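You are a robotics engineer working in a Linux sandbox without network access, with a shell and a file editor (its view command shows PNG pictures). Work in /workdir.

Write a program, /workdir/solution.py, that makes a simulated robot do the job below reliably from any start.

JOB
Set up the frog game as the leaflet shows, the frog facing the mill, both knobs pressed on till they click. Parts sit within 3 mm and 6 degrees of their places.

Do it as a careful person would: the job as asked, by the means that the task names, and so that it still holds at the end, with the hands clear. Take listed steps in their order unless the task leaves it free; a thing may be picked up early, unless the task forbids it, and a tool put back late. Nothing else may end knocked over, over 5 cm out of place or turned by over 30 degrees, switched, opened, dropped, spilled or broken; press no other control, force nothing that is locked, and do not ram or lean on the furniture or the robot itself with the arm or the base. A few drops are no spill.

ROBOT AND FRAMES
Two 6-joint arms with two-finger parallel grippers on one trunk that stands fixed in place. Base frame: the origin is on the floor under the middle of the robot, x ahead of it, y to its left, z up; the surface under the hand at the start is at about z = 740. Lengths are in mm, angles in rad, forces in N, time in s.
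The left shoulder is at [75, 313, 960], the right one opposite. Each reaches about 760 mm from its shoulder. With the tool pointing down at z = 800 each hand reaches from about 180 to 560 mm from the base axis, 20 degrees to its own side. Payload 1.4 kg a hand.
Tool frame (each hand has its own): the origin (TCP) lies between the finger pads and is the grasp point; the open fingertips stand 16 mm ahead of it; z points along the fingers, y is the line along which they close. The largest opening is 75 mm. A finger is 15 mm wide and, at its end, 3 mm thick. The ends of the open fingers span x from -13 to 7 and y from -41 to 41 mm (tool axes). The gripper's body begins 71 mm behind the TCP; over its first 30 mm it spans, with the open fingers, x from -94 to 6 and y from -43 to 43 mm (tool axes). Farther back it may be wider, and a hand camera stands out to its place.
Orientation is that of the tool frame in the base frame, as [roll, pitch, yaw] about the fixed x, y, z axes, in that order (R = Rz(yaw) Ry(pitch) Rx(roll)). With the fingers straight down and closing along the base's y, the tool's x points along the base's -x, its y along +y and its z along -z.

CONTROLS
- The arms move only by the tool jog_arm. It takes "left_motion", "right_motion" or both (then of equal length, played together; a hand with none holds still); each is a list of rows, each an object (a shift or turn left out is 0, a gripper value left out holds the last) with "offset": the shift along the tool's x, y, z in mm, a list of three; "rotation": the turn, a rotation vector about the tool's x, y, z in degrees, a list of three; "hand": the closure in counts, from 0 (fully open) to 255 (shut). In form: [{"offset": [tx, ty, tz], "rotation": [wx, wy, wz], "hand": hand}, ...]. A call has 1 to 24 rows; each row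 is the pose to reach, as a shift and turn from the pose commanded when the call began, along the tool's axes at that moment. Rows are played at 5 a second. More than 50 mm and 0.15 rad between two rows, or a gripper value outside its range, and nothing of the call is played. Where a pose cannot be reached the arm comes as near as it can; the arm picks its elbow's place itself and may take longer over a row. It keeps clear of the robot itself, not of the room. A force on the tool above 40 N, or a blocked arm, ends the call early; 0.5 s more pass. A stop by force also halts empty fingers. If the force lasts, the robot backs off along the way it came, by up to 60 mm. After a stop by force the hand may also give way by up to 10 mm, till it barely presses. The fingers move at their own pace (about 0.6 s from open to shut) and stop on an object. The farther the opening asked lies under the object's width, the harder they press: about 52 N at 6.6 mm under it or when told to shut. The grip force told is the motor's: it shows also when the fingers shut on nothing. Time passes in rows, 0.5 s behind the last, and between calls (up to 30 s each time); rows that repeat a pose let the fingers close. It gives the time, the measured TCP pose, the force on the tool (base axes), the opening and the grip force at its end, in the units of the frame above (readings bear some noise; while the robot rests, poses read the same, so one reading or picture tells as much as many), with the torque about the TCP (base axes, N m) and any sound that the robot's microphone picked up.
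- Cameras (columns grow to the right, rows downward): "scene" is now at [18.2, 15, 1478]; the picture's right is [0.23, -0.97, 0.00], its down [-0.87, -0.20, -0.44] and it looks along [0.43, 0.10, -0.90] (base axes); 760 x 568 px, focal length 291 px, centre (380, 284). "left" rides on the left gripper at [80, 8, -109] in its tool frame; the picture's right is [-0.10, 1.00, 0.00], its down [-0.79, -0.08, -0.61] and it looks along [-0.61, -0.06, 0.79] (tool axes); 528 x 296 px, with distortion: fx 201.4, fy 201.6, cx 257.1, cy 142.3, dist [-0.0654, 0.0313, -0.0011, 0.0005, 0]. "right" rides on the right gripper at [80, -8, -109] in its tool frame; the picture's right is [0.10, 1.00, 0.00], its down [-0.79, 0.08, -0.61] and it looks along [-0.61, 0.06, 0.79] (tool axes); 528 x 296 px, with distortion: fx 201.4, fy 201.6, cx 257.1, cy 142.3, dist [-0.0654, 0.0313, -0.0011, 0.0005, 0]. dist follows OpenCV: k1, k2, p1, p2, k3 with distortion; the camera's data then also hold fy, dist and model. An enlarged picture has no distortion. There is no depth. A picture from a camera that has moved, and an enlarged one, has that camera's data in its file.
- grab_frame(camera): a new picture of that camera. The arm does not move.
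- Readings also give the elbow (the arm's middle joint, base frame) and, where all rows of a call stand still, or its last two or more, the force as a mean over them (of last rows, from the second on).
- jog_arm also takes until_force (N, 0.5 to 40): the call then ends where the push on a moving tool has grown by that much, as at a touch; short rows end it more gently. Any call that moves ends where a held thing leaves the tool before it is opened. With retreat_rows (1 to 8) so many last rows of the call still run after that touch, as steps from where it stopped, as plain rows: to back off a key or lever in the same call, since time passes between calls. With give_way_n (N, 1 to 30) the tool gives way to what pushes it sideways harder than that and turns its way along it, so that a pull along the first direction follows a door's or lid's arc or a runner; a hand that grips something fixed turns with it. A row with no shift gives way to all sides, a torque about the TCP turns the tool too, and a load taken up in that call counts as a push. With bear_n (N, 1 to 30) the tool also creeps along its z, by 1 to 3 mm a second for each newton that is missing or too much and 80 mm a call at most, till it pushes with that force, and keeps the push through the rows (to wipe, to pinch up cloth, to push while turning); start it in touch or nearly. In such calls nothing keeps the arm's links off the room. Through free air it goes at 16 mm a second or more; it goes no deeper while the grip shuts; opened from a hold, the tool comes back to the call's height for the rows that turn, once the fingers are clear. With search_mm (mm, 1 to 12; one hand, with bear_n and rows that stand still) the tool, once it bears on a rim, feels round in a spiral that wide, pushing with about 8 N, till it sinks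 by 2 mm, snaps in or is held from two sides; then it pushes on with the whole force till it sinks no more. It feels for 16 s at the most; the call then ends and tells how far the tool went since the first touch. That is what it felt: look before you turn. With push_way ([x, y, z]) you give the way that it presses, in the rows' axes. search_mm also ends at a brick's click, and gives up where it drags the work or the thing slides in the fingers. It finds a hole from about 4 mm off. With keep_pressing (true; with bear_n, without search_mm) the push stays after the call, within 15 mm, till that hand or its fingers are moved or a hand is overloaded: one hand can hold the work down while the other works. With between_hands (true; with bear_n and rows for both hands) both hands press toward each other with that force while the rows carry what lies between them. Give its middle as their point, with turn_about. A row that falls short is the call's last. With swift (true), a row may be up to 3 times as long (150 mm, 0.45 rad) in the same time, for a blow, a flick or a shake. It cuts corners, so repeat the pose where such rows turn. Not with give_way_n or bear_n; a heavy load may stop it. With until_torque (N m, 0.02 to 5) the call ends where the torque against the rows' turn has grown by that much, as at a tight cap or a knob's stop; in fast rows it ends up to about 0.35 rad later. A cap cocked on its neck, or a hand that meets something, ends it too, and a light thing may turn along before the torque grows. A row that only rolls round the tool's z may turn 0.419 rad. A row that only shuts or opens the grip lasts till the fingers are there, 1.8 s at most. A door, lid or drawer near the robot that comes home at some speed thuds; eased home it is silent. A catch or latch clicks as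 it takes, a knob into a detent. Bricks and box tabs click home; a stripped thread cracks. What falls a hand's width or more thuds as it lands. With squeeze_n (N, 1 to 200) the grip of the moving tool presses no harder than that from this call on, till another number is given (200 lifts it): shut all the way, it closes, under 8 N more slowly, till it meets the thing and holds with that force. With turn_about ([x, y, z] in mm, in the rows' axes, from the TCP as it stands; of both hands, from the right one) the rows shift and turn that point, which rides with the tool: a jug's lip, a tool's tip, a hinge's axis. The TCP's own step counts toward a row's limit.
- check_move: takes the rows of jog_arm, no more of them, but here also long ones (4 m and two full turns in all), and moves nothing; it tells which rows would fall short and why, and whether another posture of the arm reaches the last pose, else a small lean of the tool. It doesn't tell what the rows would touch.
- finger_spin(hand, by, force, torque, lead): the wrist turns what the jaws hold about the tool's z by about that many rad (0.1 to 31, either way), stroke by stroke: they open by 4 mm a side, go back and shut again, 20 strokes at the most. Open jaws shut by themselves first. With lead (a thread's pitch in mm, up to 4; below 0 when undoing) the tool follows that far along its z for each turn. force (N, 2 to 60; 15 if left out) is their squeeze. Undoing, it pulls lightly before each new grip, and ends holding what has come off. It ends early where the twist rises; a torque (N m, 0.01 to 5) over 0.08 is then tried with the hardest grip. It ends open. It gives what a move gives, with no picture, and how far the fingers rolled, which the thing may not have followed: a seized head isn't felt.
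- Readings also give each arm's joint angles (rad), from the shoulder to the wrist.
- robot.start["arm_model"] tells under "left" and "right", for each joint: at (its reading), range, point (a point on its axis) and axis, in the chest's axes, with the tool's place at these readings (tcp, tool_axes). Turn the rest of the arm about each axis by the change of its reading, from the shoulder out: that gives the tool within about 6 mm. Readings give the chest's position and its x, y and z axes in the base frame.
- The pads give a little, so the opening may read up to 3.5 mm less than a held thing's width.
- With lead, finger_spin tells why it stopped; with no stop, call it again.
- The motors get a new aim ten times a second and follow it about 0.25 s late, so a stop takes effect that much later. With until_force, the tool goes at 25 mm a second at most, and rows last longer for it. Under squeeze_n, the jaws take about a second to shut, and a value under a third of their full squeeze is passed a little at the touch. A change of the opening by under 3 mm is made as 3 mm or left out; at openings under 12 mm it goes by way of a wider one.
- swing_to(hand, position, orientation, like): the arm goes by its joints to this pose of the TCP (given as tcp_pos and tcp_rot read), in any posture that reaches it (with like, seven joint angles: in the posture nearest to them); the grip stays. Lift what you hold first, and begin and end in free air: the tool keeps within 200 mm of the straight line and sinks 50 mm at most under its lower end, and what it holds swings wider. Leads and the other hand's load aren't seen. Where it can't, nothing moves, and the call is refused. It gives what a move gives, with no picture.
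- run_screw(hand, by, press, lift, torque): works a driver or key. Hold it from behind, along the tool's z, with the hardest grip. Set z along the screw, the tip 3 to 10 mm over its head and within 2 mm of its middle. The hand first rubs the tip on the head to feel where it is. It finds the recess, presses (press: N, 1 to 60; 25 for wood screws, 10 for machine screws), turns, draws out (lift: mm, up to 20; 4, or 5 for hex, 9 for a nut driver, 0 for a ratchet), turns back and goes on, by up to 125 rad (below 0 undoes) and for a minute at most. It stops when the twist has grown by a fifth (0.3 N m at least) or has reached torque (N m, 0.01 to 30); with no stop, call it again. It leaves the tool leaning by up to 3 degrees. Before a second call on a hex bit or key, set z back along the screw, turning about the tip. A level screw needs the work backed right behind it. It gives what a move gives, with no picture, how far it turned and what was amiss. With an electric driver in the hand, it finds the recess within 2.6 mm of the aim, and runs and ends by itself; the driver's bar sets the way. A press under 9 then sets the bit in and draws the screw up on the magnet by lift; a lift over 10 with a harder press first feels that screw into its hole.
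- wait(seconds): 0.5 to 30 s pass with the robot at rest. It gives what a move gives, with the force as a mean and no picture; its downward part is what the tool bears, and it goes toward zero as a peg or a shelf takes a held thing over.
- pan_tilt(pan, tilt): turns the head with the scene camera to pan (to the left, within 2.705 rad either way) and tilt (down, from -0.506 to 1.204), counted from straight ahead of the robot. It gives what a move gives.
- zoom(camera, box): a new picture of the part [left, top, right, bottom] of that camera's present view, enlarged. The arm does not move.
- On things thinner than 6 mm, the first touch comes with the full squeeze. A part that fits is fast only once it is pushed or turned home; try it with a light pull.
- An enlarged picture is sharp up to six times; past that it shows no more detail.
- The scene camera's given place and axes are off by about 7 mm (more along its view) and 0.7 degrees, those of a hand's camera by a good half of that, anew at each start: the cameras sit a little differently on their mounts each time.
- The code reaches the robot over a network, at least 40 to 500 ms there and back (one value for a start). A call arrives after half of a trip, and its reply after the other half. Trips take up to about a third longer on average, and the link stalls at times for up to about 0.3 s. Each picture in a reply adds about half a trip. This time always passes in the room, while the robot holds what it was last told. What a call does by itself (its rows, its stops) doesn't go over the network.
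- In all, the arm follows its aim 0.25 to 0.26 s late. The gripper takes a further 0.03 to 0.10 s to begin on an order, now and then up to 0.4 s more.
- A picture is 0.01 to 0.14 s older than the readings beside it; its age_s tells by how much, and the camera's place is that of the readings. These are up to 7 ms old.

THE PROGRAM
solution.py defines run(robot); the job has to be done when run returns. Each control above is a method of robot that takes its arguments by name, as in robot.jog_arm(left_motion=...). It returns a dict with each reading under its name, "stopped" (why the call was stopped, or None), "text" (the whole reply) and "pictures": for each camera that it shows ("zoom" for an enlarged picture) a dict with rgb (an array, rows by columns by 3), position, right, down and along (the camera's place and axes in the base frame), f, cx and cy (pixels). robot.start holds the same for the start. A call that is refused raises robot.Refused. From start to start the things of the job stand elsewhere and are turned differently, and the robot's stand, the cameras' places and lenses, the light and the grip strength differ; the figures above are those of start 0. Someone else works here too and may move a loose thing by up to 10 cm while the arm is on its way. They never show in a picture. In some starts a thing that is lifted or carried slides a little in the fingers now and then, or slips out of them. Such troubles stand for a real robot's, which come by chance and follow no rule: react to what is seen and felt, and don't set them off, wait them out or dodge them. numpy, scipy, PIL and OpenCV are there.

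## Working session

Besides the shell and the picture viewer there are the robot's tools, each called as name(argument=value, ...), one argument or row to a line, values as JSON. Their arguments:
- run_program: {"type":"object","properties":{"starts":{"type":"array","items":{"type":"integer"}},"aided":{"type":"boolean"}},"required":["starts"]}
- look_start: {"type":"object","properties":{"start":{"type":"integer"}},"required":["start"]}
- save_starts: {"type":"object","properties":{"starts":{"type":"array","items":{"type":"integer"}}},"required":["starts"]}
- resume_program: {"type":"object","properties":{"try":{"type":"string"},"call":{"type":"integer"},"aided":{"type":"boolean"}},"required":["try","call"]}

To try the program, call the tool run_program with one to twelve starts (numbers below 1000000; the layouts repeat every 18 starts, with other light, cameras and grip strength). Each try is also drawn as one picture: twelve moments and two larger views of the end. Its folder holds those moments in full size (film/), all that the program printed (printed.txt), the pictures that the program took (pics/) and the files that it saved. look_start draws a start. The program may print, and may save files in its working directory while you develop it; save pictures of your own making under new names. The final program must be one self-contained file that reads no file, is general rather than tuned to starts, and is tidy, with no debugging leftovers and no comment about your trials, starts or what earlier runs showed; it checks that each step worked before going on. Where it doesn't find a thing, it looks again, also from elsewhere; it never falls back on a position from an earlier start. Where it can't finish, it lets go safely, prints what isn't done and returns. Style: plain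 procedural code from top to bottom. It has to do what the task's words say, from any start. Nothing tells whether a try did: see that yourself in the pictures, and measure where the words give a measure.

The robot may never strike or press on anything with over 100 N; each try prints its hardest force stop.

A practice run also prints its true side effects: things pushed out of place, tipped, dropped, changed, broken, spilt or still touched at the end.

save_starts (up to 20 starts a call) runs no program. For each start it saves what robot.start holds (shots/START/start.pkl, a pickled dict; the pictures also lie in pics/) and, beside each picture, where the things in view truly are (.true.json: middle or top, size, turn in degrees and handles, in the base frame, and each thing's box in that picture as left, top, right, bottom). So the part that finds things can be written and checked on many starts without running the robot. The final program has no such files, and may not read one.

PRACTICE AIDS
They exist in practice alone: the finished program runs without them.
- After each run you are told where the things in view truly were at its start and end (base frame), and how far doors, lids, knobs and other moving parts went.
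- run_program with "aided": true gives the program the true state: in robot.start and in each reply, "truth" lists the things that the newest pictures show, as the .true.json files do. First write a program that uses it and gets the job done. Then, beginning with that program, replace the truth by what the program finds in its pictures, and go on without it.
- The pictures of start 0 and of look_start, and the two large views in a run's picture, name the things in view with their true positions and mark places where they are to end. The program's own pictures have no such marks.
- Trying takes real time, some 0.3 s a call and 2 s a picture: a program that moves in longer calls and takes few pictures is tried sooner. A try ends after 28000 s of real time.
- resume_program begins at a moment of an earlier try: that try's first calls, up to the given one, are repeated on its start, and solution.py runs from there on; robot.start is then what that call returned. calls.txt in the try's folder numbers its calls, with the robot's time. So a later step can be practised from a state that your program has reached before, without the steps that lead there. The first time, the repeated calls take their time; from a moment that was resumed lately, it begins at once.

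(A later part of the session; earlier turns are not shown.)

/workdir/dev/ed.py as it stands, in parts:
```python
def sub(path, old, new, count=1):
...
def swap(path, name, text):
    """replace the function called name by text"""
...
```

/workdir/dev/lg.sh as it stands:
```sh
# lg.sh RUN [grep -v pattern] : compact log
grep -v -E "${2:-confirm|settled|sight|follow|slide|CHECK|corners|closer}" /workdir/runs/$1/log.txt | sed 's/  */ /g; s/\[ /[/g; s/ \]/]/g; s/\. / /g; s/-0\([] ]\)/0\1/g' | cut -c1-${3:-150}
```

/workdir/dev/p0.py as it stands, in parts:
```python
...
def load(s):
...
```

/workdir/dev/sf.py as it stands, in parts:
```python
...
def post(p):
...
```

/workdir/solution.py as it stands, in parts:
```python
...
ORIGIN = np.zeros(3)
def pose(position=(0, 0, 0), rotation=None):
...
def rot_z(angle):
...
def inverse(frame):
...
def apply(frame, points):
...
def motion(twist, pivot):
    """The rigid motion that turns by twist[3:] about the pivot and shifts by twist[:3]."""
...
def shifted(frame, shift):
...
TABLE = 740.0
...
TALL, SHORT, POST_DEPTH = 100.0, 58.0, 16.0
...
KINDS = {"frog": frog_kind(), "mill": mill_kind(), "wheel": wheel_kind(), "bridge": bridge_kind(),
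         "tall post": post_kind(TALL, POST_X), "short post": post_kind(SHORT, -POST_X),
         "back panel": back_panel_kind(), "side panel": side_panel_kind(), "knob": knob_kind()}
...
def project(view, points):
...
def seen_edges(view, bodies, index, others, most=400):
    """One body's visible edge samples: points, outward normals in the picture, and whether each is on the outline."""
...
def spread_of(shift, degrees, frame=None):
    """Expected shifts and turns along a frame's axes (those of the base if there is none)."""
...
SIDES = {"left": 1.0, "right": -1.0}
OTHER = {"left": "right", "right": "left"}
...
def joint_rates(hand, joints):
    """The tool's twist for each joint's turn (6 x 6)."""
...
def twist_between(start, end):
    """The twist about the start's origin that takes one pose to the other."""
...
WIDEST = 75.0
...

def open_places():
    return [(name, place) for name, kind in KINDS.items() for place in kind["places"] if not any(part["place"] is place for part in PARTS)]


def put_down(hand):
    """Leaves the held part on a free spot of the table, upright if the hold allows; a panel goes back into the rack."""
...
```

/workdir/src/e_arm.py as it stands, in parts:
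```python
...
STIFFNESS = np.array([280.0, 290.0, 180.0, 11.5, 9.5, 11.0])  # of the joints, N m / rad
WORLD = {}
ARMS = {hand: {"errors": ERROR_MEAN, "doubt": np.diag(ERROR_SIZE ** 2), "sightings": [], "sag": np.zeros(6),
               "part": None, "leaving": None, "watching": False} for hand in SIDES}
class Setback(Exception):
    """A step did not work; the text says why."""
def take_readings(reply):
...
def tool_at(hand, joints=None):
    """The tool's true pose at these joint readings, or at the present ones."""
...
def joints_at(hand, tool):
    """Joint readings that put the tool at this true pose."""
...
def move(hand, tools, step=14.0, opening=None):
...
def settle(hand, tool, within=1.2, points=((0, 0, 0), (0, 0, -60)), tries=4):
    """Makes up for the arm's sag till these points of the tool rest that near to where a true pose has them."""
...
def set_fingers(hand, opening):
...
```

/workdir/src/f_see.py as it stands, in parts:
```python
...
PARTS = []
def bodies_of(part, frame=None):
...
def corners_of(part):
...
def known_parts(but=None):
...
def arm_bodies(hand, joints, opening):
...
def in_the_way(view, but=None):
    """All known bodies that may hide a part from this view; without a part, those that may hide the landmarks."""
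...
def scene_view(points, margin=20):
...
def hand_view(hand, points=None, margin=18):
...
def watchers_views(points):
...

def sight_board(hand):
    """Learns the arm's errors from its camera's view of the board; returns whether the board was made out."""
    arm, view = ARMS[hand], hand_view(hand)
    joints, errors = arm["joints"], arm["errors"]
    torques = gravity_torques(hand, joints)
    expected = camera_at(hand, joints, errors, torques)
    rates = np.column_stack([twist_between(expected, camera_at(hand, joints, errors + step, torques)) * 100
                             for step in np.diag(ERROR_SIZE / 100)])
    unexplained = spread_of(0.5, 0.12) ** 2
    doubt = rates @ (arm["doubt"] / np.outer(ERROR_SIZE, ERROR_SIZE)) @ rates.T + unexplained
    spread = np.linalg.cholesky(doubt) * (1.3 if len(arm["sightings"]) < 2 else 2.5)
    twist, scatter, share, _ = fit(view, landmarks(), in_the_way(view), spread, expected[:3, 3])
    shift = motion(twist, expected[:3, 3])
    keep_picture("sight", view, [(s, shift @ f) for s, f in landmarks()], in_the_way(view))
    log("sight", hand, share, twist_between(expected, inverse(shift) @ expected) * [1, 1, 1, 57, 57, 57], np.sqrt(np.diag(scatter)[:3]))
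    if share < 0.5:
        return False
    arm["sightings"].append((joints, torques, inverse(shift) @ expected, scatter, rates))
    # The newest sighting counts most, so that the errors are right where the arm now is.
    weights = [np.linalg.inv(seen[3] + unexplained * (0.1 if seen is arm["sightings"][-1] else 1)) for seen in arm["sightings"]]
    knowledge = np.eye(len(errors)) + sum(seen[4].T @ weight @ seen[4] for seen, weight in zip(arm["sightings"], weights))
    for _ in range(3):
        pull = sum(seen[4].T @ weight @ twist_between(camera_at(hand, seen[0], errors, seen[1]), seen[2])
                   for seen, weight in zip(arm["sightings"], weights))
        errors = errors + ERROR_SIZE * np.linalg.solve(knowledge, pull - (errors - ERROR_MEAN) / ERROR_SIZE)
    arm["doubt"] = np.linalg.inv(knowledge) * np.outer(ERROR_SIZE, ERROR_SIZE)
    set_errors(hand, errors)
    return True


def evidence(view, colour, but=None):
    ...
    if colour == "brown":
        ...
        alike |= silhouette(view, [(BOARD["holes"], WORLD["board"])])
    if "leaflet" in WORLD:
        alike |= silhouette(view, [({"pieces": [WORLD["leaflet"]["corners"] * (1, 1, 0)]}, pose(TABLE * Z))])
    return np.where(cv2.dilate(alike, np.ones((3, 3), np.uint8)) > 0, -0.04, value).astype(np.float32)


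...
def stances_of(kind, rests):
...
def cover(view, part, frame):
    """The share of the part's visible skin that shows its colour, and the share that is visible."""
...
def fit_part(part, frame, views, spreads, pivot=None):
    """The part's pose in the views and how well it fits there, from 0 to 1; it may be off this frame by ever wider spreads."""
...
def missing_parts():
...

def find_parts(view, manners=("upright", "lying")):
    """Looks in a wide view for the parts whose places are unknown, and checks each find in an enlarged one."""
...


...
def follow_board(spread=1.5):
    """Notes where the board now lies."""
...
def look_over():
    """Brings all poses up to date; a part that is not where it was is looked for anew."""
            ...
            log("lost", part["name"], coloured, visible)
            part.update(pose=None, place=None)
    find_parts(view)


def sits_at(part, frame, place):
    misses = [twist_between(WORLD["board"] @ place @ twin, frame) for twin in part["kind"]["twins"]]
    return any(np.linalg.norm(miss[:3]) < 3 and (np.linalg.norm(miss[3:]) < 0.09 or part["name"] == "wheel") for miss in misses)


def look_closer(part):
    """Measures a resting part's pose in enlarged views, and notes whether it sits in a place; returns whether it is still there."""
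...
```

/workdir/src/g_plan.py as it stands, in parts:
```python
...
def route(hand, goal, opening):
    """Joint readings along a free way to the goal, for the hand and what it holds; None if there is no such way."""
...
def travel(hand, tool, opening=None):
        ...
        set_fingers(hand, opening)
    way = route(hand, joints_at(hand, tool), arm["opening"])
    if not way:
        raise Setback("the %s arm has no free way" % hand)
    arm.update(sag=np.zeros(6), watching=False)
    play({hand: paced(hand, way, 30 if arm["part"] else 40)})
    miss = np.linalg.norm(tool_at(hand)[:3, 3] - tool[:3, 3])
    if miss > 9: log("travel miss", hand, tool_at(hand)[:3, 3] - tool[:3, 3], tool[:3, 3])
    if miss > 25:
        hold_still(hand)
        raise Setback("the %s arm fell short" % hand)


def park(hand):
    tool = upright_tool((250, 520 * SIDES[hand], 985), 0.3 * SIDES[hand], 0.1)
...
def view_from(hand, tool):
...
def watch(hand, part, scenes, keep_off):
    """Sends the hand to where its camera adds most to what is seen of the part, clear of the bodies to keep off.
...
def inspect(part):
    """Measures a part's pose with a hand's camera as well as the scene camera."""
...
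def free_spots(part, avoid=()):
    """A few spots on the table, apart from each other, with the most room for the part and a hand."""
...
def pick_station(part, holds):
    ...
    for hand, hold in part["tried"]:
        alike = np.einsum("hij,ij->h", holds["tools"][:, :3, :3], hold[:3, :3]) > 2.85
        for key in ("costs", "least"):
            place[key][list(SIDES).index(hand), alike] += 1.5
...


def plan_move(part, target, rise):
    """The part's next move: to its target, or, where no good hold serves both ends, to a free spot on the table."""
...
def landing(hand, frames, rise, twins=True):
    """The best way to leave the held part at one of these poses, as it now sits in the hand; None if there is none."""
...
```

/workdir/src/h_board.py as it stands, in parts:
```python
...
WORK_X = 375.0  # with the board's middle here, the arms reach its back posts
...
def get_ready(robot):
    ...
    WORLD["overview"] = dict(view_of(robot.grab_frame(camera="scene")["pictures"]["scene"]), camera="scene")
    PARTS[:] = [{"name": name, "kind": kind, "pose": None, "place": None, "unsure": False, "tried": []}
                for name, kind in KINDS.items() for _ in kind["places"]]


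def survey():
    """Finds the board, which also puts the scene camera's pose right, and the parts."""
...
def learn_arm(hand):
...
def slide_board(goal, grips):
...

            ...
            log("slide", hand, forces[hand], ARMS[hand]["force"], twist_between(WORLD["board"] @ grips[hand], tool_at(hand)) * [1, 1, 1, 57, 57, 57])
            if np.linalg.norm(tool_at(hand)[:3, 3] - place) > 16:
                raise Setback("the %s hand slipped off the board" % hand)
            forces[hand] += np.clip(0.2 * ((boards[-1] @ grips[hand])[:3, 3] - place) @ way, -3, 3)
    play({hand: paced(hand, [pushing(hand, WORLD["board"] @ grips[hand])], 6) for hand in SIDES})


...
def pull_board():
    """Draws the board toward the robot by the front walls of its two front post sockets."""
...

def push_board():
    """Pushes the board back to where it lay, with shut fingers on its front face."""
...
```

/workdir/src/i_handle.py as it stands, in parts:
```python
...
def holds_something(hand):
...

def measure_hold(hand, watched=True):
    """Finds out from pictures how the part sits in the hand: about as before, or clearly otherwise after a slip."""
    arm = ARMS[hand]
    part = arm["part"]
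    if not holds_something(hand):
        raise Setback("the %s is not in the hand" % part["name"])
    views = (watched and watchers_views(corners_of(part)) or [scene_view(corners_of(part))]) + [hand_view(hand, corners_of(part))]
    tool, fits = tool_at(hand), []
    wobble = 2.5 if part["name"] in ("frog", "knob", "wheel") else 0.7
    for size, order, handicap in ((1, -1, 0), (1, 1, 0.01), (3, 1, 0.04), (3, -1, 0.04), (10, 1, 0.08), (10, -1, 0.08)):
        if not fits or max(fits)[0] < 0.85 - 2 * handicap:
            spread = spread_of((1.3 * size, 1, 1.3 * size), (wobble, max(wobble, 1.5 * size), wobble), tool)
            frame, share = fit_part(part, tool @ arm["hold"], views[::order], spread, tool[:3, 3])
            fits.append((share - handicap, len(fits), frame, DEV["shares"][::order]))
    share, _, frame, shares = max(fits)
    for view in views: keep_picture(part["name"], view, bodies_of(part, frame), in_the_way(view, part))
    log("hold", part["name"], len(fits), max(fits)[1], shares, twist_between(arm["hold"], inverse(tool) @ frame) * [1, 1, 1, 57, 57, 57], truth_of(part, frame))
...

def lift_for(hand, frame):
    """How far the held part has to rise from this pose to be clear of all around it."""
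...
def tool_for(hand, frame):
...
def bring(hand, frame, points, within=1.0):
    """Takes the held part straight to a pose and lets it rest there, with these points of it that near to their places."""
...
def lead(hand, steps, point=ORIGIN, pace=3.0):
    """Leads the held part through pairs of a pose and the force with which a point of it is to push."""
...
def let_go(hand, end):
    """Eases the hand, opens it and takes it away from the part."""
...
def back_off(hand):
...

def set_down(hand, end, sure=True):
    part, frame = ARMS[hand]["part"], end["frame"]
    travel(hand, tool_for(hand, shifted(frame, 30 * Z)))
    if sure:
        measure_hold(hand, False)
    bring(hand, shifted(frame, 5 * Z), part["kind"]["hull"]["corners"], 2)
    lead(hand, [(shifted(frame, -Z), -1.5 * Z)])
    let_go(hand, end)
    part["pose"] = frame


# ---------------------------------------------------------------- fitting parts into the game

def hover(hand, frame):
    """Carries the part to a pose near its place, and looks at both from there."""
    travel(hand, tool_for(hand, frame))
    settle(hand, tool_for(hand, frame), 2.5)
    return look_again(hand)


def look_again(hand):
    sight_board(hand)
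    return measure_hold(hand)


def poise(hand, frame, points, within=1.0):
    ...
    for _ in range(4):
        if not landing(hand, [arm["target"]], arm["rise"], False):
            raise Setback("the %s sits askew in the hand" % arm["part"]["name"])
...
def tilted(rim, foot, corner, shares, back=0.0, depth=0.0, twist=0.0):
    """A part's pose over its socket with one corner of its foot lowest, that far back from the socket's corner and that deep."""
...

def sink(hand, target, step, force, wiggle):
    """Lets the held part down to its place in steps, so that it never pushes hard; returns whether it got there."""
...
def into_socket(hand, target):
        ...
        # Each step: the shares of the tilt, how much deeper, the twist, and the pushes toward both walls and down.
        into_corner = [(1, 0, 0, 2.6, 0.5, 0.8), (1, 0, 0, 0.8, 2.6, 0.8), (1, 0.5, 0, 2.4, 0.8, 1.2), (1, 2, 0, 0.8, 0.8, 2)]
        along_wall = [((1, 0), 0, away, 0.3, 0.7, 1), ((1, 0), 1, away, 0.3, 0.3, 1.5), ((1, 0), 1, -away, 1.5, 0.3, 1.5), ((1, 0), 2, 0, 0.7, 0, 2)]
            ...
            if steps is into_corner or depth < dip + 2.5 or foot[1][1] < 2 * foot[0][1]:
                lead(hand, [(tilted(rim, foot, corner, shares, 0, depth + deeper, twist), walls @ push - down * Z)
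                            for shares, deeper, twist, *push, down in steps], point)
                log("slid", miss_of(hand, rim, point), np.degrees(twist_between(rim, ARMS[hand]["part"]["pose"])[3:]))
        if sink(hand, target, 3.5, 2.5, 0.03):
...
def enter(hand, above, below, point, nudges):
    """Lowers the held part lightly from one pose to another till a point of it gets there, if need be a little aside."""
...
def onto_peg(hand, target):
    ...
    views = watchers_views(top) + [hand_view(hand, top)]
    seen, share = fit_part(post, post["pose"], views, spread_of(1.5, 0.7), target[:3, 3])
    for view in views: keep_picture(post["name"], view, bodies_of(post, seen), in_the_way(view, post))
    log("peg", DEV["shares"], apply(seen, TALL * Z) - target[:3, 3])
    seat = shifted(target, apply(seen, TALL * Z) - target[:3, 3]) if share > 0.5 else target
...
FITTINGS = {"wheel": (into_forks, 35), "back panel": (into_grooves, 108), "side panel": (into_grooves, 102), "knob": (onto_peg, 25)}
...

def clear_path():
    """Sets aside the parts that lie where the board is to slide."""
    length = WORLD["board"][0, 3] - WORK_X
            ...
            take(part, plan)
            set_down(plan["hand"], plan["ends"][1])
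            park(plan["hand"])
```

```bash
cd /workdir; sh dev/lg.sh 015_start7 "confirm|CHECK|corners|closer" 170 | awk '$1>=1036' | head -40; sh dev/lg.sh 015_start3 "confirm|CHECK|corners|closer" 170 | awk '$1>=889' | head -40; sed -n 1040,1068p runs/015_start7/calls.txt | tr '\n' ';'
```

```text
1036 follow board [374.9 -20.1 774.] -0.59 0.97
1037 sight left 0.84 [0.1 0.4 -0.8 0 -0.1 -0.1] [0.8 0.7 0.6]
1041 follow board [374.9 -20.1 774.] -0.59 0.96
1045 sight left 0.76 [-0.4 0.3 0.4 0.3 0.3 -0.2] [0.1 0.1 0.2]
1048 sight right 0.83 [0.1 0 -0.2 0 0.2 0.1] [0.1 0.1 0.2]
1049 follow board [374.9 -20.2 774.] -0.57 0.84
1052 settled 2 0.93
1053 settled 0 0.66
1057 settled 2 1.03
1060 settled 2 1.10
1063 follow board [412.3 -19.9 774.] -0.74 0.88
1063 slide left 3.00 [-6.9 1 -1.1] [3.3 0.2 -1.4 -0.4 1.4 0.9]
1063 slide right 3.00 [-8 -1.1 1.9] [3.2 -2.1 12.5 0.1 1.7 -0.8]
1065 follow board [463.1 -19.7 774.] -0.83 0.88
1065 slide left 4.75 [-6.4 1.5 0.7] [2.5 0 1.9 0.2 -0.8 0.9]
1065 slide right 4.96 [-7.9 -1.2 0.5] [2.6 -1.4 15.9 -0.2 -1 -0.5]
1068 Traceback (most recent call last):
 File "solution.py", line 2028, in run
 push_board()
 ~~~~~~~~~~^^
 File "solution.py", line 1550, in push_board
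 slide_board(WORLD["home"], grips)
 ~~~~~~~~~~~^^^^^^^^^^^^^^^^^^^^^^
 File "solution.py", line 1499, in slide_board
 raise Setback("the %s hand slipped off the board" % hand)
<run_path>.Setback: the right hand slipped off the board
890 follow board [375.2 -19.6 774.] 0.27 0.95
895 sight left 0.82 [-0.4 0.7 -1.2 0.1 0.2 -0.] [0.1 0.1 0.2]
898 sight right 0.85 [0.3 0.4 -0.4 0.4 0.1 0.1] [0.1 0.1 0.2]
899 follow board [375.2 -19.6 774.] 0.27 0.83
901 settled 1 0.24
903 settled 1 0.69
908 settled 3 1.17
911 settled 2 0.90
914 follow board [408.4 -19.1 774.] 0.33 0.86
914 slide left 3.00 [-7.5 -0.2 1.5] [3.8 1.5 -2.6 0 1.4 0.6]
914 slide right 3.00 [-6.8 1.2 0.1] [2.9 -0.4 -2.4 0 1.8 -0.7]
916 follow board [455.8 -19.1 774.] 0.34 0.87
916 slide left 5.15 [-6 1.4 3.] [3 0.7 0.7 0.1 -0.8 0.8]
916 slide right 5.09 [-6.2 -1.1 -0.2] [2.6 0.1 -0.8 0 -0.5 -0.7]
918 follow board [503.6 -18.9 774.] 0.20 0.81
918 slide left 5.16 [-6.4 2.1 -0.5] [2.9 0.2 1.9 0.3 -1 1.1]
918 slide right 5.07 [-5.8 0.2 -0.2] [2.5 0.5 -1.1 -0.2 -0.6 -0.7]
920 follow board [549.2 -19.2 774.] 0.61 0.71
920 slide left 5.02 [-7.6 0.7 -0.5] [3.4 -0.4 1 0.2 -0.5 0.2]
920 slide right 5.02 [-7.1 0.3 -0.1] [2.7 0.7 -2.4 -0.1 -0.4 -1.2]
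925 follow board [549.1 -19.2 774.] 0.64 0.95
926 END () 1043.90
1040 1267.2 s jog_arm;1041 1267.3 s zoom;1042 1267.6 s zoom;1043 1269.2 s jog_arm;1044 1273.3 s jog_arm;1045 1273.5 s zoom;1046 1275.2 s jog_arm;1047 1279.5 s jog_arm;1048 1279.5 s zoom;1049 1280.0 s zoom;1050 1281.2 s jog_arm;1051 1282.0 s jog_arm;1052 1282.8 s jog_arm;1053 1283.8 s jog_arm;1054 1285.0 s jog_arm;1055 1286.0 s jog_arm;1056 1286.9 s jog_arm;1057 1287.9 s jog_arm;1058 1288.9 s jog_arm;1059 1289.7 s jog_arm;1060 1290.5 s jog_arm;1061 1291.3 s jog_arm;1062 1294.4 s jog_arm;1063 1294.5 s zoom;1064 1297.5 s jog_arm;1065 1297.6 s zoom;1066 1300.5 s jog_arm;1067 1304.6 s jog_arm;1068 1308.3 s jog_arm;
```

```bash
cd /workdir; cp -r src src_mid; cat > /tmp/e1.py <<'EOF'
exec(open('/workdir/dev/ed.py').read())
swap('i_handle.py','measure_hold','''
def measure_hold(hand, watched=True):
    """Finds out from pictures how the part sits in the hand: about as before, or clearly otherwise after a slip."""
    arm = ARMS[hand]
    part = arm["part"]
    if not holds_something(hand):
        raise Setback("the %s is not in the hand" % part["name"])
    views = [hand_view(hand, corners_of(part))] + (watched and watchers_views(corners_of(part)) or [scene_view(corners_of(part))])
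    tool, wobble = tool_at(hand), 2.5 if part["name"] in ("frog", "knob", "wheel") else 0.7
    spreads = [spread_of((1.3 * size, 1, 1.3 * size), (wobble, max(wobble, 1.5 * size), wobble), tool) for size in (1, 3, 10)]
    frame, share = fit_part(part, tool @ arm["hold"], views, spreads, tool[:3, 3])
    log("hold", twist_between(arm["hold"], inverse(tool) @ frame) * [1, 1, 1, 57, 57, 57])
    if share < 0.4:
        raise Setback("the %s does not sit in the hand as it should" % part["name"])
    arm["hold"], part["pose"] = inverse(tool) @ frame, frame
''')
swap('i_handle.py','take','''
def come_to(part, plan):
    """Brings the open hand to its hold on the part, looking twice on the way whether the part is still there."""
    hand, start = plan["hand"], plan["ends"][0]
    grip = start["frame"] @ plan["hold"]
    travel(hand, shifted(grip, start["exit"]), start["opening"])
    for left, step, within in ((0.4, 14, 2), (0, 8, 1.6)):
        view = hand_view(hand, corners_of(part))
        spreads = [spread_of((shift, shift, rise), (tilt, tilt, shift)) for shift, rise, tilt in ((2.5, 1.2, 0.4), (7, 3, 2))]
        seen, share = fit_part(part, part["pose"], [view], spreads)
        if share > 0.45 and np.linalg.norm((seen - part["pose"])[:3, 3]) < 8:
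            grip, part["pose"] = seen @ inverse(part["pose"]) @ grip, seen
        elif left or cover(view, part, part["pose"])[1] > 0.4:
            part.update(pose=None, place=None)
            raise Setback("the %s is no longer where it was seen" % part["name"])
        ARMS[hand]["leaving"] = start
        move(hand, [shifted(grip, left * start["exit"])], step)
        settle(hand, shifted(grip, left * start["exit"]), within)
    return grip


def take(part, plan):
    hand, grip = plan["hand"], come_to(part, plan)
    arm, resting = ARMS[hand], part["pose"]
    # The shutting fingers centre the part and turn it flat; in their own plane it stays where it is.
    miss = twist_between(np.eye(4), inverse(tool_at(hand)) @ grip) * (1, 0, 1, 0, 1, 0)
    set_fingers(hand, 0)
    log("grasp", arm["opening"], plan["width"])
    if abs(arm["opening"] - plan["width"] + 1) > 5:
        part["unsure"] = True
        raise Setback("the fingers did not get the %s as planned" % part["name"])
    part["place"] = None
    arm.update(part=part, hold=motion(miss, np.zeros(3)) @ inverse(plan["hold"]), width=plan["width"], leaving=None)
    move(hand, [shifted(grip, 12 * Z), shifted(grip, lift_for(hand, resting) * Z)], 8)
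    measure_hold(hand, False)
''')
swap('i_handle.py','hover','''
def hover(hand, frame):
    """Carries the part to a pose near its place, sends the other hand to watch it, and looks at both."""
    arm = ARMS[hand]
    travel(hand, tool_for(hand, frame))
    tools = [tool_for(hand, shifted(arm["end"]["frame"], share * arm["rise"] * Z)) for share in (0.6, 0)]
    scenes = [(tool @ arm["hold"], view_from(hand, tool), arm_bodies(hand, joints_at(hand, tool), arm["opening"])) for tool in tools]
    keep_off = [body for tool in (tool_at(hand), shifted(tools[1], arm["end"]["exit"])) for body in arm_bodies(hand, joints_at(hand, tool), WIDEST)]
    watch(OTHER[hand], arm["part"], scenes, keep_off + [(arm["part"]["kind"]["hull"], frame)])
    settle(hand, tool_for(hand, frame), 2.5)
    look_again(hand)
''')
sub('i_handle.py','''    sight_board(hand)
    return measure_hold(hand)''','''    sight_board(hand)
    measure_hold(hand)''')
sub('i_handle.py','arm["target"]','arm["end"]["frame"]')
sub('i_handle.py','''def sink(hand''','''def without_lift(hand, force, point):
    """The force, with as much more downward push as keeps the soft arm from rising at this point."""
    rates = joint_rates(hand, ARMS[hand]["joints"])
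    rates = rates[:3] + np.cross(rates[3:].T, point - tool_at(hand)[:3, 3]).T
    give = rates / STIFFNESS @ rates[2]
    return force - max(0, give @ force) / give[2] * Z


def sink(hand''')
sub('i_handle.py','''into_corner = [(1, 0, 0, 2.6''','''into_corner = [(1, 0, 0, 0, 0, 0.8), (1, 0, 0, 2.6''')
sub('i_handle.py','''                lead(hand, [(tilted(rim, foot, corner, shares, 0, depth + deeper, twist), walls @ push - down * Z)
''','''                lead(hand, [(tilted(rim, foot, corner, shares, 0, depth + deeper, twist),
                             without_lift(hand, walls @ push - down * Z, apply(rim, point)))
''')
sub('i_handle.py','''    seen, share = fit_part(post, post["pose"], views, spread_of(1.5, 0.7), target[:3, 3])
    for view in views: keep_picture(post["name"], view, bodies_of(post, seen), in_the_way(view, post))
    log("peg", DEV["shares"], apply(seen, TALL * Z) - target[:3, 3])''','''    seen, share = fit_part(post, post["pose"], views, [spread_of(1.5, 0.7)], target[:3, 3])
    log("peg", apply(seen, TALL * Z) - target[:3, 3])''')
swap('i_handle.py','work_on','''
def choose_part(name, place):
    """The loose part for a place, freshly measured: one that was handled before, else the nearest."""
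    parts = [part for part in known_parts() if part["name"] == name and part["place"] is None]
    if not parts:
        raise Setback("no %s is to be seen" % name)
    part = min(parts, key=lambda part: (not part["tried"], np.linalg.norm(part["pose"][:3, 3] - (WORLD["board"] @ place)[:3, 3])))
    if part["unsure"]:
        inspect(part)
    elif not look_closer(part):
        part["pose"] = None
    if part["pose"] is None:
        raise Setback("the %s is no longer where it was seen" % name)
    return part


def work_on(name, place):
    """One move toward filling a place of the game: a part goes into it, or is set down where it can be taken better."""
    fitting, rise = FITTINGS.get(name, (into_socket, 35))
    part = choose_part(name, place)
    if part["place"] is not None:
        return
    plan = plan_move(part, WORLD["board"] @ place, rise)
    if not plan:
        part["unsure"] = True
        raise Setback("there is no way to take the %s to its place" % name)
    hand = plan["hand"]
    log("PLAN", name, hand, plan["cost"], plan["final"], plan["width"], plan["hold"][:3, 3], plan["hold"][:3, 2] * 10, [e["opening"] for e in plan["ends"]])
    part["tried"].append((hand, plan["hold"]))
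    take(part, plan)
    end = landing(hand, [plan["ends"][1]["frame"]], rise if plan["final"] else 30)
    if not end:
        raise Setback("the %s sits askew in the hand" % name)
    if plan["final"]:
        ARMS[hand].update(end=end, rise=rise)
        fitting(hand, end["frame"])
        let_go(hand, landing(hand, [end["frame"]], 0, False) or end)
        part.update(pose=end["frame"], place=place)
    else:
        set_down(hand, end)
    park(hand)
    follow_board()
    if ARMS[OTHER[hand]]["watching"]:
        sight_board(OTHER[hand])
    if not look_closer(part):
        part.update(pose=None, place=None)
    log("DONE", name, part["place"] is not None, part["pose"] is not None)
    park(OTHER[hand])
''')
swap('i_handle.py','set_down','''
def set_down(hand, end, sure=True):
    """Leaves the held part on the table, or a panel in its rack."""
    part, frame = ARMS[hand]["part"], end["frame"]
    racked = "panel" in part["name"] and frame[2, 2] > 0.9
    travel(hand, tool_for(hand, shifted(frame, (45 if racked else 30) * Z)))
    if sure or racked:
        measure_hold(hand, False)
    if racked:
        across = WORLD["rack"][:3, 1]
        ARMS[hand].update(end=end, rise=30)
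        enter(hand, shifted(frame, 27 * Z), shifted(frame, 12 * Z), ORIGIN, [shift * across for shift in (0, 2, -2, 4, -4)])
    else:
        bring(hand, shifted(frame, 5 * Z), part["kind"]["hull"]["corners"], 2)
    lead(hand, [(shifted(frame, -Z), -1.5 * Z)])
    let_go(hand, end)
    part["pose"] = frame
''')

# arms
swap('e_arm.py','hold_still','''
def name_aim(hand, tool):
    """Names the arm's aim outright, since rows only count from the last aim."""
    ARMS[hand]["aim"] = tool
    try:
        take_readings(WORLD["robot"].swing_to(hand=hand, position=tool[:3, 3].tolist(),
                                              orientation=Rotation.from_matrix(tool[:3, :3]).as_euler("xyz").tolist()))
    except WORLD["robot"].Refused as refusal:
        log("REFUSED", refusal)
        pass


def hold_still(hand):
    name_aim(hand, ARMS[hand]["read"])
''')
sub('g_plan.py','''    way = route(hand, joints_at(hand, tool), arm["opening"])
    if not way:''','''    way = route(hand, joints_at(hand, tool), arm["opening"])
    if not way and ARMS[OTHER[hand]]["watching"] and not arm["watching"]:
        park(OTHER[hand])
        way = route(hand, joints_at(hand, tool), arm["opening"])
    if not way:''')
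sub('g_plan.py','''    if miss > 25:
        hold_still(hand)
        raise Setback("the %s arm fell short" % hand)''','''    if miss > 25:
        hold_still(hand)
        raise Setback("the %s arm fell short" % hand)
    if miss > 9:
        name_aim(hand, arm["aim"])
        log("named", tool_at(hand)[:3, 3] - tool[:3, 3])''')
sub('g_plan.py','''    if "leaflet" in WORLD:
        bodies.append''','''    if "board" in WORLD:
        unseen = {part["name"] for part in missing_parts()} - {but and but["name"]}
        bodies += [(KINDS[name]["hull"], WORLD["board"] @ place) for name, place in open_places() if name in unseen]
    if "leaflet" in WORLD:
        bodies.append''')
sub('f_see.py','''def find_parts(view''','''def open_places():
    return [(name, place) for name, kind in KINDS.items() for place in kind["places"] if not any(part["place"] is place for part in PARTS)]


def find_parts(view''')
sub('f_see.py','''            part.update(pose=None, place=None)
    find_parts(view)''','''            part.update(pose=None, place=None)
    for part in missing_parts():
        for name, place in open_places():
            if name == part["name"] and part["pose"] is None and cover(view, part, WORLD["board"] @ place)[0] > 0.5:
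                part["pose"] = WORLD["board"] @ place
                if not look_closer(part) or part["place"] is None:
                    part["pose"] = None
    find_parts(view)''')
sub('h_board.py','''            if np.linalg.norm(tool_at(hand)[:3, 3] - place) > 16:
                raise Setback("the %s hand slipped off the board" % hand)
''','''            miss = place - tool_at(hand)[:3, 3]
            if np.linalg.norm(miss) > 20:
                raise Setback("the %s hand slipped off the board" % hand)
            if abs(miss[2]) > 4:
                ARMS[hand]["sag"] = ARMS[hand]["sag"] + np.linalg.solve(joint_rates(hand, ARMS[hand]["joints"]), np.r_[miss * Z, ORIGIN])
''')
EOF
python /tmp/e1.py
cat > src/y_dev.py <<'EOF'

import os, pickle, re, time, traceback
DEV = {"file": None, "t0": time.time(), "calls": 0, "truth": [], "pictures": 0, "time": 0, "records": None}


def log(*items):
    def show(item):
        if isinstance(item, np.ndarray):
            return np.array2string(item, precision=1, suppress_small=True, max_line_width=250)
        if isinstance(item, (list, tuple)):
            return "(" + " ".join(map(show, item)) + ")"
        return "%.2f" % item if isinstance(item, (float, np.floating)) else str(item)
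    print("%d" % DEV["calls"], *map(show, items), file=DEV["file"], flush=True)


def keep_picture(name, view, bodies, others):
    if DEV["file"] is None:
        return
    im = np.ascontiguousarray((np.clip(view["rgb"], 0, 1) ** 0.8 * 255).astype(np.uint8)[..., ::-1])
    for k in range(len(bodies)):
        points = seen_edges(view, bodies, k, others, 500)[0]
        for u in project(view, points)[0]:
            cv2.circle(im, (int(u[0] * 16), int(u[1] * 16)), 8, (255, 255, 0), -1, cv2.LINE_AA, 4)
    cv2.imwrite("fit_%03d_%s_%s.jpg" % (view.get("call", DEV["calls"]), view["camera"], name.replace(" ", "")), im, [cv2.IMWRITE_JPEG_QUALITY, 85])


def truth_of(part, frame):
    names = {"frog": "cast frog", "mill": "mill frame", "wheel": "paddle wheel", "knob": "post knob"}
    middle = apply(frame, part["kind"]["hull"]["middle"])
    things = [t for t in DEV["truth"] if t["name"] == names.get(part["name"], part["name"])]
    boards = [t for t in DEV["truth"] if t["name"] == "game board"]
    if not things:
        return ""
    thing = min(things, key=lambda t: np.linalg.norm(middle - t["centre"]))
    offset = WORLD["board"][:3, 3] - 17 * Z - boards[0]["centre"] if boards else DEV.get("offset", 0)
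    DEV["offset"] = offset
    return middle - offset - thing["centre"]


def index_of(part):
    return next((k for k, other in enumerate(PARTS) if other is part), None)


def snapshot(full=False):
    state = {"calls": DEV["calls"], "world": {k: v for k, v in WORLD.items() if k != "robot" and (full or k != "leaflet")},
             "arms": {hand: dict(arm, part=index_of(arm["part"]), sightings=arm["sightings"] if full else [], doubt=arm["doubt"] if full else None)
                      for hand, arm in ARMS.items()},
             "parts": [{k: v for k, v in part.items() if k != "kind"} for part in PARTS]}
    state["world"]["overview"] = dict(WORLD["overview"], rgb=None, maps={})
    return state


def load_state(state):
    DEV["calls"] = state["calls"]
    WORLD.update(state["world"])
    PARTS[:] = [dict(part, kind=KINDS[part["name"]]) for part in state["parts"]]
    ARMS.update({hand: dict(arm, part=None if arm["part"] is None else PARTS[arm["part"]]) for hand, arm in state["arms"].items()})
    for part in PARTS:
        if part["place"] is not None:
            part["place"] = next(p for p in part["kind"]["places"] if np.allclose(p, part["place"]))


def record(part, frame, views, spreads, given, best, kept):
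    if DEV["file"] is None or DEV.get("quiet"):
        return
    who = traceback.extract_stack()[-3].name
    if who != "confirm":
        log("fit", who, part["name"], best[1], kept[0], [(c, *v) for c, v in kept[1].items()],
            twist_between(frame, best[0]) * [1, 1, 1, 57, 57, 57], truth_of(part, best[0]))
        for view in views:
            keep_picture(part["name"], view, bodies_of(part, best[0]), in_the_way(view, part))
    pickle.dump({"who": who, "state": snapshot(), "part": index_of(part), "frame": frame, "spreads": spreads, "pivot": given, "best": best,
                 "truth": truth_of(part, best[0]), "views": [dict(view, rgb=None, maps={}) for view in views]}, DEV["records"])
    DEV["records"].flush()


plain_enlarged = enlarged


def enlarged(*arguments):
    return dict(plain_enlarged(*arguments), call=DEV["calls"])


class Counted:
    def __init__(self, robot):
        self.robot, self.Refused, self.start = robot, robot.Refused, robot.start

    def __getattr__(self, name):
        def call(**arguments):
            DEV["calls"] += 1
            reply = getattr(self.robot, name)(**arguments)
            DEV["truth"] = reply.get("truth") or DEV["truth"]
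            DEV["time"] = reply.get("time", DEV["time"])
            if name != "zoom":
                odd = [line for line in reply["text"].split("\n") if line.strip() and not re.match(r"(time|left_|right_|chest|head|truth|heard)", line)]
                key = re.sub(r"[-\d.]+", "", " ".join(odd))
                DEV[key] = DEV.get(key, 0) + 1
                if odd and DEV[key] < 12:
                    log("TEXT", " | ".join(odd)[:300])
            return reply
        return call


def checkpoint():
    pickle.dump(snapshot(True), open("state_%d.pkl" % DEV["calls"], "wb"))
    log("CHECKPOINT", DEV["time"], time.time() - DEV["t0"], time.process_time())


def restore(robot):
    if robot.start.get("time", 0) < 1 and "left_tcp_pos" in robot.start:
        return False
    load_state(pickle.load(open(open("/workdir/dev/resume.txt").read().strip(), "rb")))
    WORLD["robot"] = robot
    return True


def run(robot):
    DEV["file"], DEV["records"] = open("log.txt", "w"), open("records.pkl", "wb")
    robot = Counted(robot)
    try:
        if restore(robot):
            set_up_game()
        else:
            main(robot)
        log("END", [name for name, _ in open_places()], DEV["time"])
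    except Exception:
        log(traceback.format_exc()[-700:])
        print("CRASH")
EOF
cat > src/z_run.py <<'EOF'

# ---------------------------------------------------------------- the job

TRIES_FOR_A_STEP = 7


def spots_to_leave(part):
    """Lists of poses in which a held part may be left, the best list first."""
    if "panel" in part["name"] and "rack" in WORLD:
        turns = np.array([0, np.pi]) + (part["name"] == "back panel") * np.pi / 2
        slots = [WORLD["rack"] @ pose((0, y, SLOT_FLOOR)) for y in SLOTS]
        yield [slot @ pose(rotation=rot_z(angle)) for slot in slots for angle in turns
               if all(np.linalg.norm((other["pose"] - slot)[:3, 3]) > 30 for other in known_parts(part))]
    spots, rests = free_spots(part), part["kind"]["rests"]
    for some in (rests[:1], rests[1:]):
        yield [shifted(stance, spot) for spot in spots for stance in stances_of(part["kind"], some)]
    as_held = shifted(part["pose"], -np.r_[part["pose"][:2, 3], corners_of(part)[:, 2].min()])
    for height in (0, 8, 20):
        yield [shifted(stance, spot + height * Z) for spot in spots for stance in stances_of(part["kind"], [as_held])]


def put_down(hand):
    """Leaves the held part in the rack or on a free spot of the table, upright if the hold allows."""
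    part = ARMS[hand]["part"]
    lift = np.clip(TABLE + (135 if "panel" in part["name"] else 70) - corners_of(part)[:, 2].min(), 20, 100)
    move(hand, [shifted(tool_at(hand), lift * Z)], 6)
    end = next(filter(None, (landing(hand, frames, 30) for frames in spots_to_leave(part))), None)
    if not end:
        raise Setback("there is no place to put the %s down" % part["name"])
    set_down(hand, end, False)


def recover():
    """After a setback: puts down what a hand holds, and takes both hands out of the way."""
    for hand in sorted(SIDES, key=lambda hand: bool(ARMS[hand]["part"] or ARMS[hand]["leaving"])) * 3:
        arm = ARMS[hand]
        try:
            if arm["part"] and holds_something(hand):
                put_down(hand)
            elif arm["part"]:
                arm["part"]["pose"] = None
                arm.update(part=None, leaving={"opening": 10, "exit": 50 * Z})
            if arm["leaving"]:
                back_off(hand)
            park(hand)
        except Setback as setback:
            log("SETBACK in recovery", setback)
            print("While clearing the hands:", setback)


def next_step(tries):
    """The next thing to do, as a name, a function and its arguments; None if there is nothing more that can be done."""
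    to_fill = [("%s at %s" % (name, place[:2, 3]), work_on, (name, place)) for name, place in open_places()]
    steps = [("search", search, ())] * (bool(missing_parts()) and tries.get("search", 0) < TRIES_FOR_A_STEP)
    if to_fill and tries.get(to_fill[0][0], 0) < TRIES_FOR_A_STEP:
        steps += [("pull", fetch_board, ())] * bool(WORLD["board"][0, 3] > WORK_X + 25) + to_fill
    elif not board_is_home():
        steps += [("push", push_board, ())]
    return steps[0] if steps and tries.get(steps[0][0], 0) < TRIES_FOR_A_STEP else None


def set_up_game():
    tries = {}
    while not any(arm["part"] for arm in ARMS.values()):
        try:
            look_over()
            step = next_step(tries)
            if not step:
                return
            tries[step[0]] = tries.get(step[0], 0) + 1
            log("STEP", step[0], tries[step[0]])
            step[1](*step[2])
        except Setback as setback:
            log("SETBACK", setback)
            print("Setback:", setback)
            tries["setbacks"] = tries.get("setbacks", 0) + 1
            recover()
            if tries["setbacks"] > 20:
                return
        checkpoint()


def main(robot):
    get_ready(robot)
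    survey()
    for hand in SIDES:
        learn_arm(hand)
        park(hand)
    checkpoint()
    set_up_game()
    for name, _ in open_places():
        print("Not done: a %s is not in its place" % name)
    if not board_is_home():
        print("Not done: the board is not back where it lay")
EOF
cat > /tmp/e2.py <<'EOF'
exec(open('/workdir/dev/ed.py').read())
sub('i_handle.py','''def clear_path():
    """Sets aside the parts that lie where the board is to slide."""''','''def fetch_board():
    """Sets aside the parts that lie where the board is to slide, and draws it near."""''')
sub('i_handle.py','''            park(plan["hand"])
''','''            park(plan["hand"])
    pull_board()
''')
sub('h_board.py','''def push_board():''','''def board_is_home():
    return np.linalg.norm((WORLD["board"] - WORLD["home"])[:3, 3]) < 20


def push_board():''')
EOF
python /tmp/e2.py; sh dev/build.sh; python - <<'EOF'
import ast,builtins
src=open('/workdir/solution.py').read()
t=ast.parse(src)
defs=set(dir(builtins))
for n in ast.walk(t):
    if isinstance(n,(ast.FunctionDef,ast.ClassDef)): defs.add(n.name)
    if isinstance(n,ast.Name) and isinstance(n.ctx,ast.Store): defs.add(n.id)
    if isinstance(n,ast.arg): defs.add(n.arg)
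    if isinstance(n,ast.alias): defs.add((n.asname or n.name).split('.')[0])
    if isinstance(n,ast.ExceptHandler) and n.name: defs.add(n.name)
print({n.id for n in ast.walk(t) if isinstance(n,ast.Name) and isinstance(n.ctx,ast.Load)}-defs)
EOF
```

```text
2225 solution.py
set()
```

```bash
cd /workdir; cat > /tmp/e3.py <<'EOF'
exec(open('/workdir/dev/ed.py').read())
sub('g_plan.py','''        alike = np.einsum("hij,ij->h", holds["tools"][:, :3, :3], hold[:3, :3]) > 2.85
''','''        alike = np.einsum("hij,tij->ht", holds["tools"][:, :3, :3], (part["kind"]["twins"] @ hold)[:, :3, :3]).max(axis=1) > 2.85
''')
sub('i_handle.py','''    part["tried"].append((hand, plan["hold"]))
    take(part, plan)''','''    take(part, plan)''')
sub('i_handle.py','''    set_fingers(hand, 0)
    log("grasp"''','''    part["tried"].append((hand, plan["hold"]))
    set_fingers(hand, 0)
    log("grasp"''')
sub('i_handle.py','''    else:
        set_down(hand, end)
    park(hand)''','''    else:
        set_down(hand, end)
        part["tried"].pop()
    park(hand)''')
sub('i_handle.py','''            set_down(plan["hand"], plan["ends"][1])
''','''            set_down(plan["hand"], plan["ends"][1])
            part["tried"].pop()
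''')
sub('i_handle.py','''key=lambda part: (not part["tried"], np''','''key=lambda part: (not part["chosen"], np''')
sub('i_handle.py','''    if part["unsure"]:
        inspect''','''    part["chosen"] = True
    if part["unsure"]:
        inspect''')
sub('h_board.py','''"unsure": False, "tried": []''','''"unsure": False, "chosen": False, "tried": []''')
EOF
python /tmp/e3.py; sh dev/build.sh
```

```text
2228 solution.py
```

run_program(
  starts=[16,12],
  aided=true,
)

```text
start 16: the program ran to its end; ended at 1047 s after 893 calls; force stops 0; side effects: none; picture: runs/016_start16/film.png
truly, at the start (base frame, mm): tall post middle [636.0, 432.0, 794.0], turned -94.0 degrees; short post middle [360.0, 370.0, 769.0], turned -112.0 degrees; tall post middle [537.0, 401.0, 794.0], turned -77.0 degrees; short post middle [503.0, 462.0, 769.0], turned -108.0 degrees; back panel middle [540.0, 310.0, 792.0], turned 0.0 degrees; side panel middle [540.0, 260.0, 784.0], turned 0.0 degrees; side panel middle [540.0, 210.0, 784.0], turned 0.0 degrees; cast frog middle [630.0, -250.0, 773.0], turned -68.0 degrees; mill frame middle [508.0, -248.0, 763.0], turned -112.0 degrees; paddle wheel middle [417.0, -262.0, 753.0], turned -75.0 degrees; bridge middle [763.0, -292.0, 767.0], turned -90.0 degrees; bridge middle [544.0, -360.0, 767.0], turned -73.0 degrees; post knob middle [364.0, -369.0, 754.0], turned -96.0 degrees; post knob middle [546.0, -441.0, 754.0], turned -109.0 degrees
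truly, at the end (base frame, mm): tall post middle [651.0, 129.0, 812.0], turned -90.0 degrees; short post middle [447.0, -155.0, 787.0], turned -180.0 degrees; tall post middle [651.0, -155.0, 812.0], turned -180.0 degrees; short post middle [447.0, 129.0, 787.0], turned 180.0 degrees; back panel middle [651.0, -12.0, 821.0], turned -90.0 degrees; side panel middle [548.0, 129.0, 813.0], turned 0.0 degrees; side panel middle [548.0, -155.0, 813.0], turned 0.0 degrees; cast frog middle [589.0, -13.0, 798.0], turned -90.0 degrees; mill frame middle [491.0, -13.0, 788.0], turned -90.0 degrees; paddle wheel middle [492.0, -12.0, 799.0], turned 90.0 degrees; bridge middle [510.0, -99.0, 792.0], turned -90.0 degrees; bridge middle [510.0, 73.0, 792.0], turned 90.0 degrees; post knob middle [651.0, 129.0, 871.0], turned -9.0 degrees; post knob middle [333.0, -523.0, 754.0], turned -130.0 degrees
Setback: the mill is no longer where it was seen
Setback: the arm stopped: stopped in row 7 (left hand): the held thing left the tool; the commanded pose is now the measured one
Setback: the knob sits askew in the hand
Setback: the knob is no longer where it was seen
Setback: the knob is no longer where it was seen
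Setback: the knob is no longer where it was seen
Setback: the knob is no longer where it was seen
Setback: the knob is no longer where it was seen
Setback: the knob is no longer where it was seen
Not done: a knob is not in its place

start 12: the program ran to its end; ended at 1715 s after 1155 calls; force stops 0; side effects: none; picture: runs/016_start12/film.png
truly, at the start (base frame, mm): tall post middle [628.0, 446.0, 794.0], turned -104.0 degrees; short post middle [420.0, 349.0, 769.0], turned -116.0 degrees; tall post middle [564.0, 380.0, 794.0], turned -89.0 degrees; short post middle [349.0, 270.0, 769.0], turned -53.0 degrees; back panel middle [540.0, 310.0, 792.0], turned 0.0 degrees; side panel middle [540.0, 260.0, 784.0], turned 0.0 degrees; side panel middle [540.0, 210.0, 784.0], turned 0.0 degrees; cast frog middle [765.0, -166.0, 773.0], turned -108.0 degrees; mill frame middle [629.0, -290.0, 763.0], turned -105.0 degrees; paddle wheel middle [428.0, -250.0, 753.0], turned -78.0 degrees; bridge middle [737.0, -260.0, 767.0], turned -118.0 degrees; bridge middle [508.0, -284.0, 767.0], turned -120.0 degrees; post knob middle [474.0, -363.0, 754.0], turned -67.0 degrees; post knob middle [326.0, -284.0, 754.0], turned -101.0 degrees
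truly, at the end (base frame, mm): tall post middle [651.0, 129.0, 812.0], turned -90.0 degrees; short post middle [447.0, 128.0, 787.0], turned -180.0 degrees; tall post middle [653.0, -155.0, 812.0], turned -180.0 degrees; short post middle [449.0, -156.0, 787.0], turned -90.0 degrees; back panel middle [652.0, -13.0, 821.0], turned -90.0 degrees; side panel middle [550.0, 128.0, 813.0], turned 0.0 degrees; side panel middle [550.0, -155.0, 813.0], turned 0.0 degrees; cast frog middle [589.0, -14.0, 798.0], turned -90.0 degrees; mill frame middle [492.0, -14.0, 788.0], turned -90.0 degrees; paddle wheel middle [491.0, -14.0, 799.0], turned 90.0 degrees; bridge middle [510.0, -100.0, 792.0], turned -90.0 degrees; bridge middle [510.0, 72.0, 792.0], turned -90.0 degrees; post knob middle [653.0, -155.0, 871.0], turned -72.0 degrees; post knob middle [651.0, 129.0, 871.0], turned -71.0 degrees
Setback: the arm stopped: stopped in row 12 (right hand): the held thing left the tool; the commanded pose is now the measured one
Setback: the arm stopped: stopped in row 5 (left hand): the held thing left the tool; the commanded pose is now the measured one
Setback: the left arm fell short
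While clearing the hands: the right arm fell short
```

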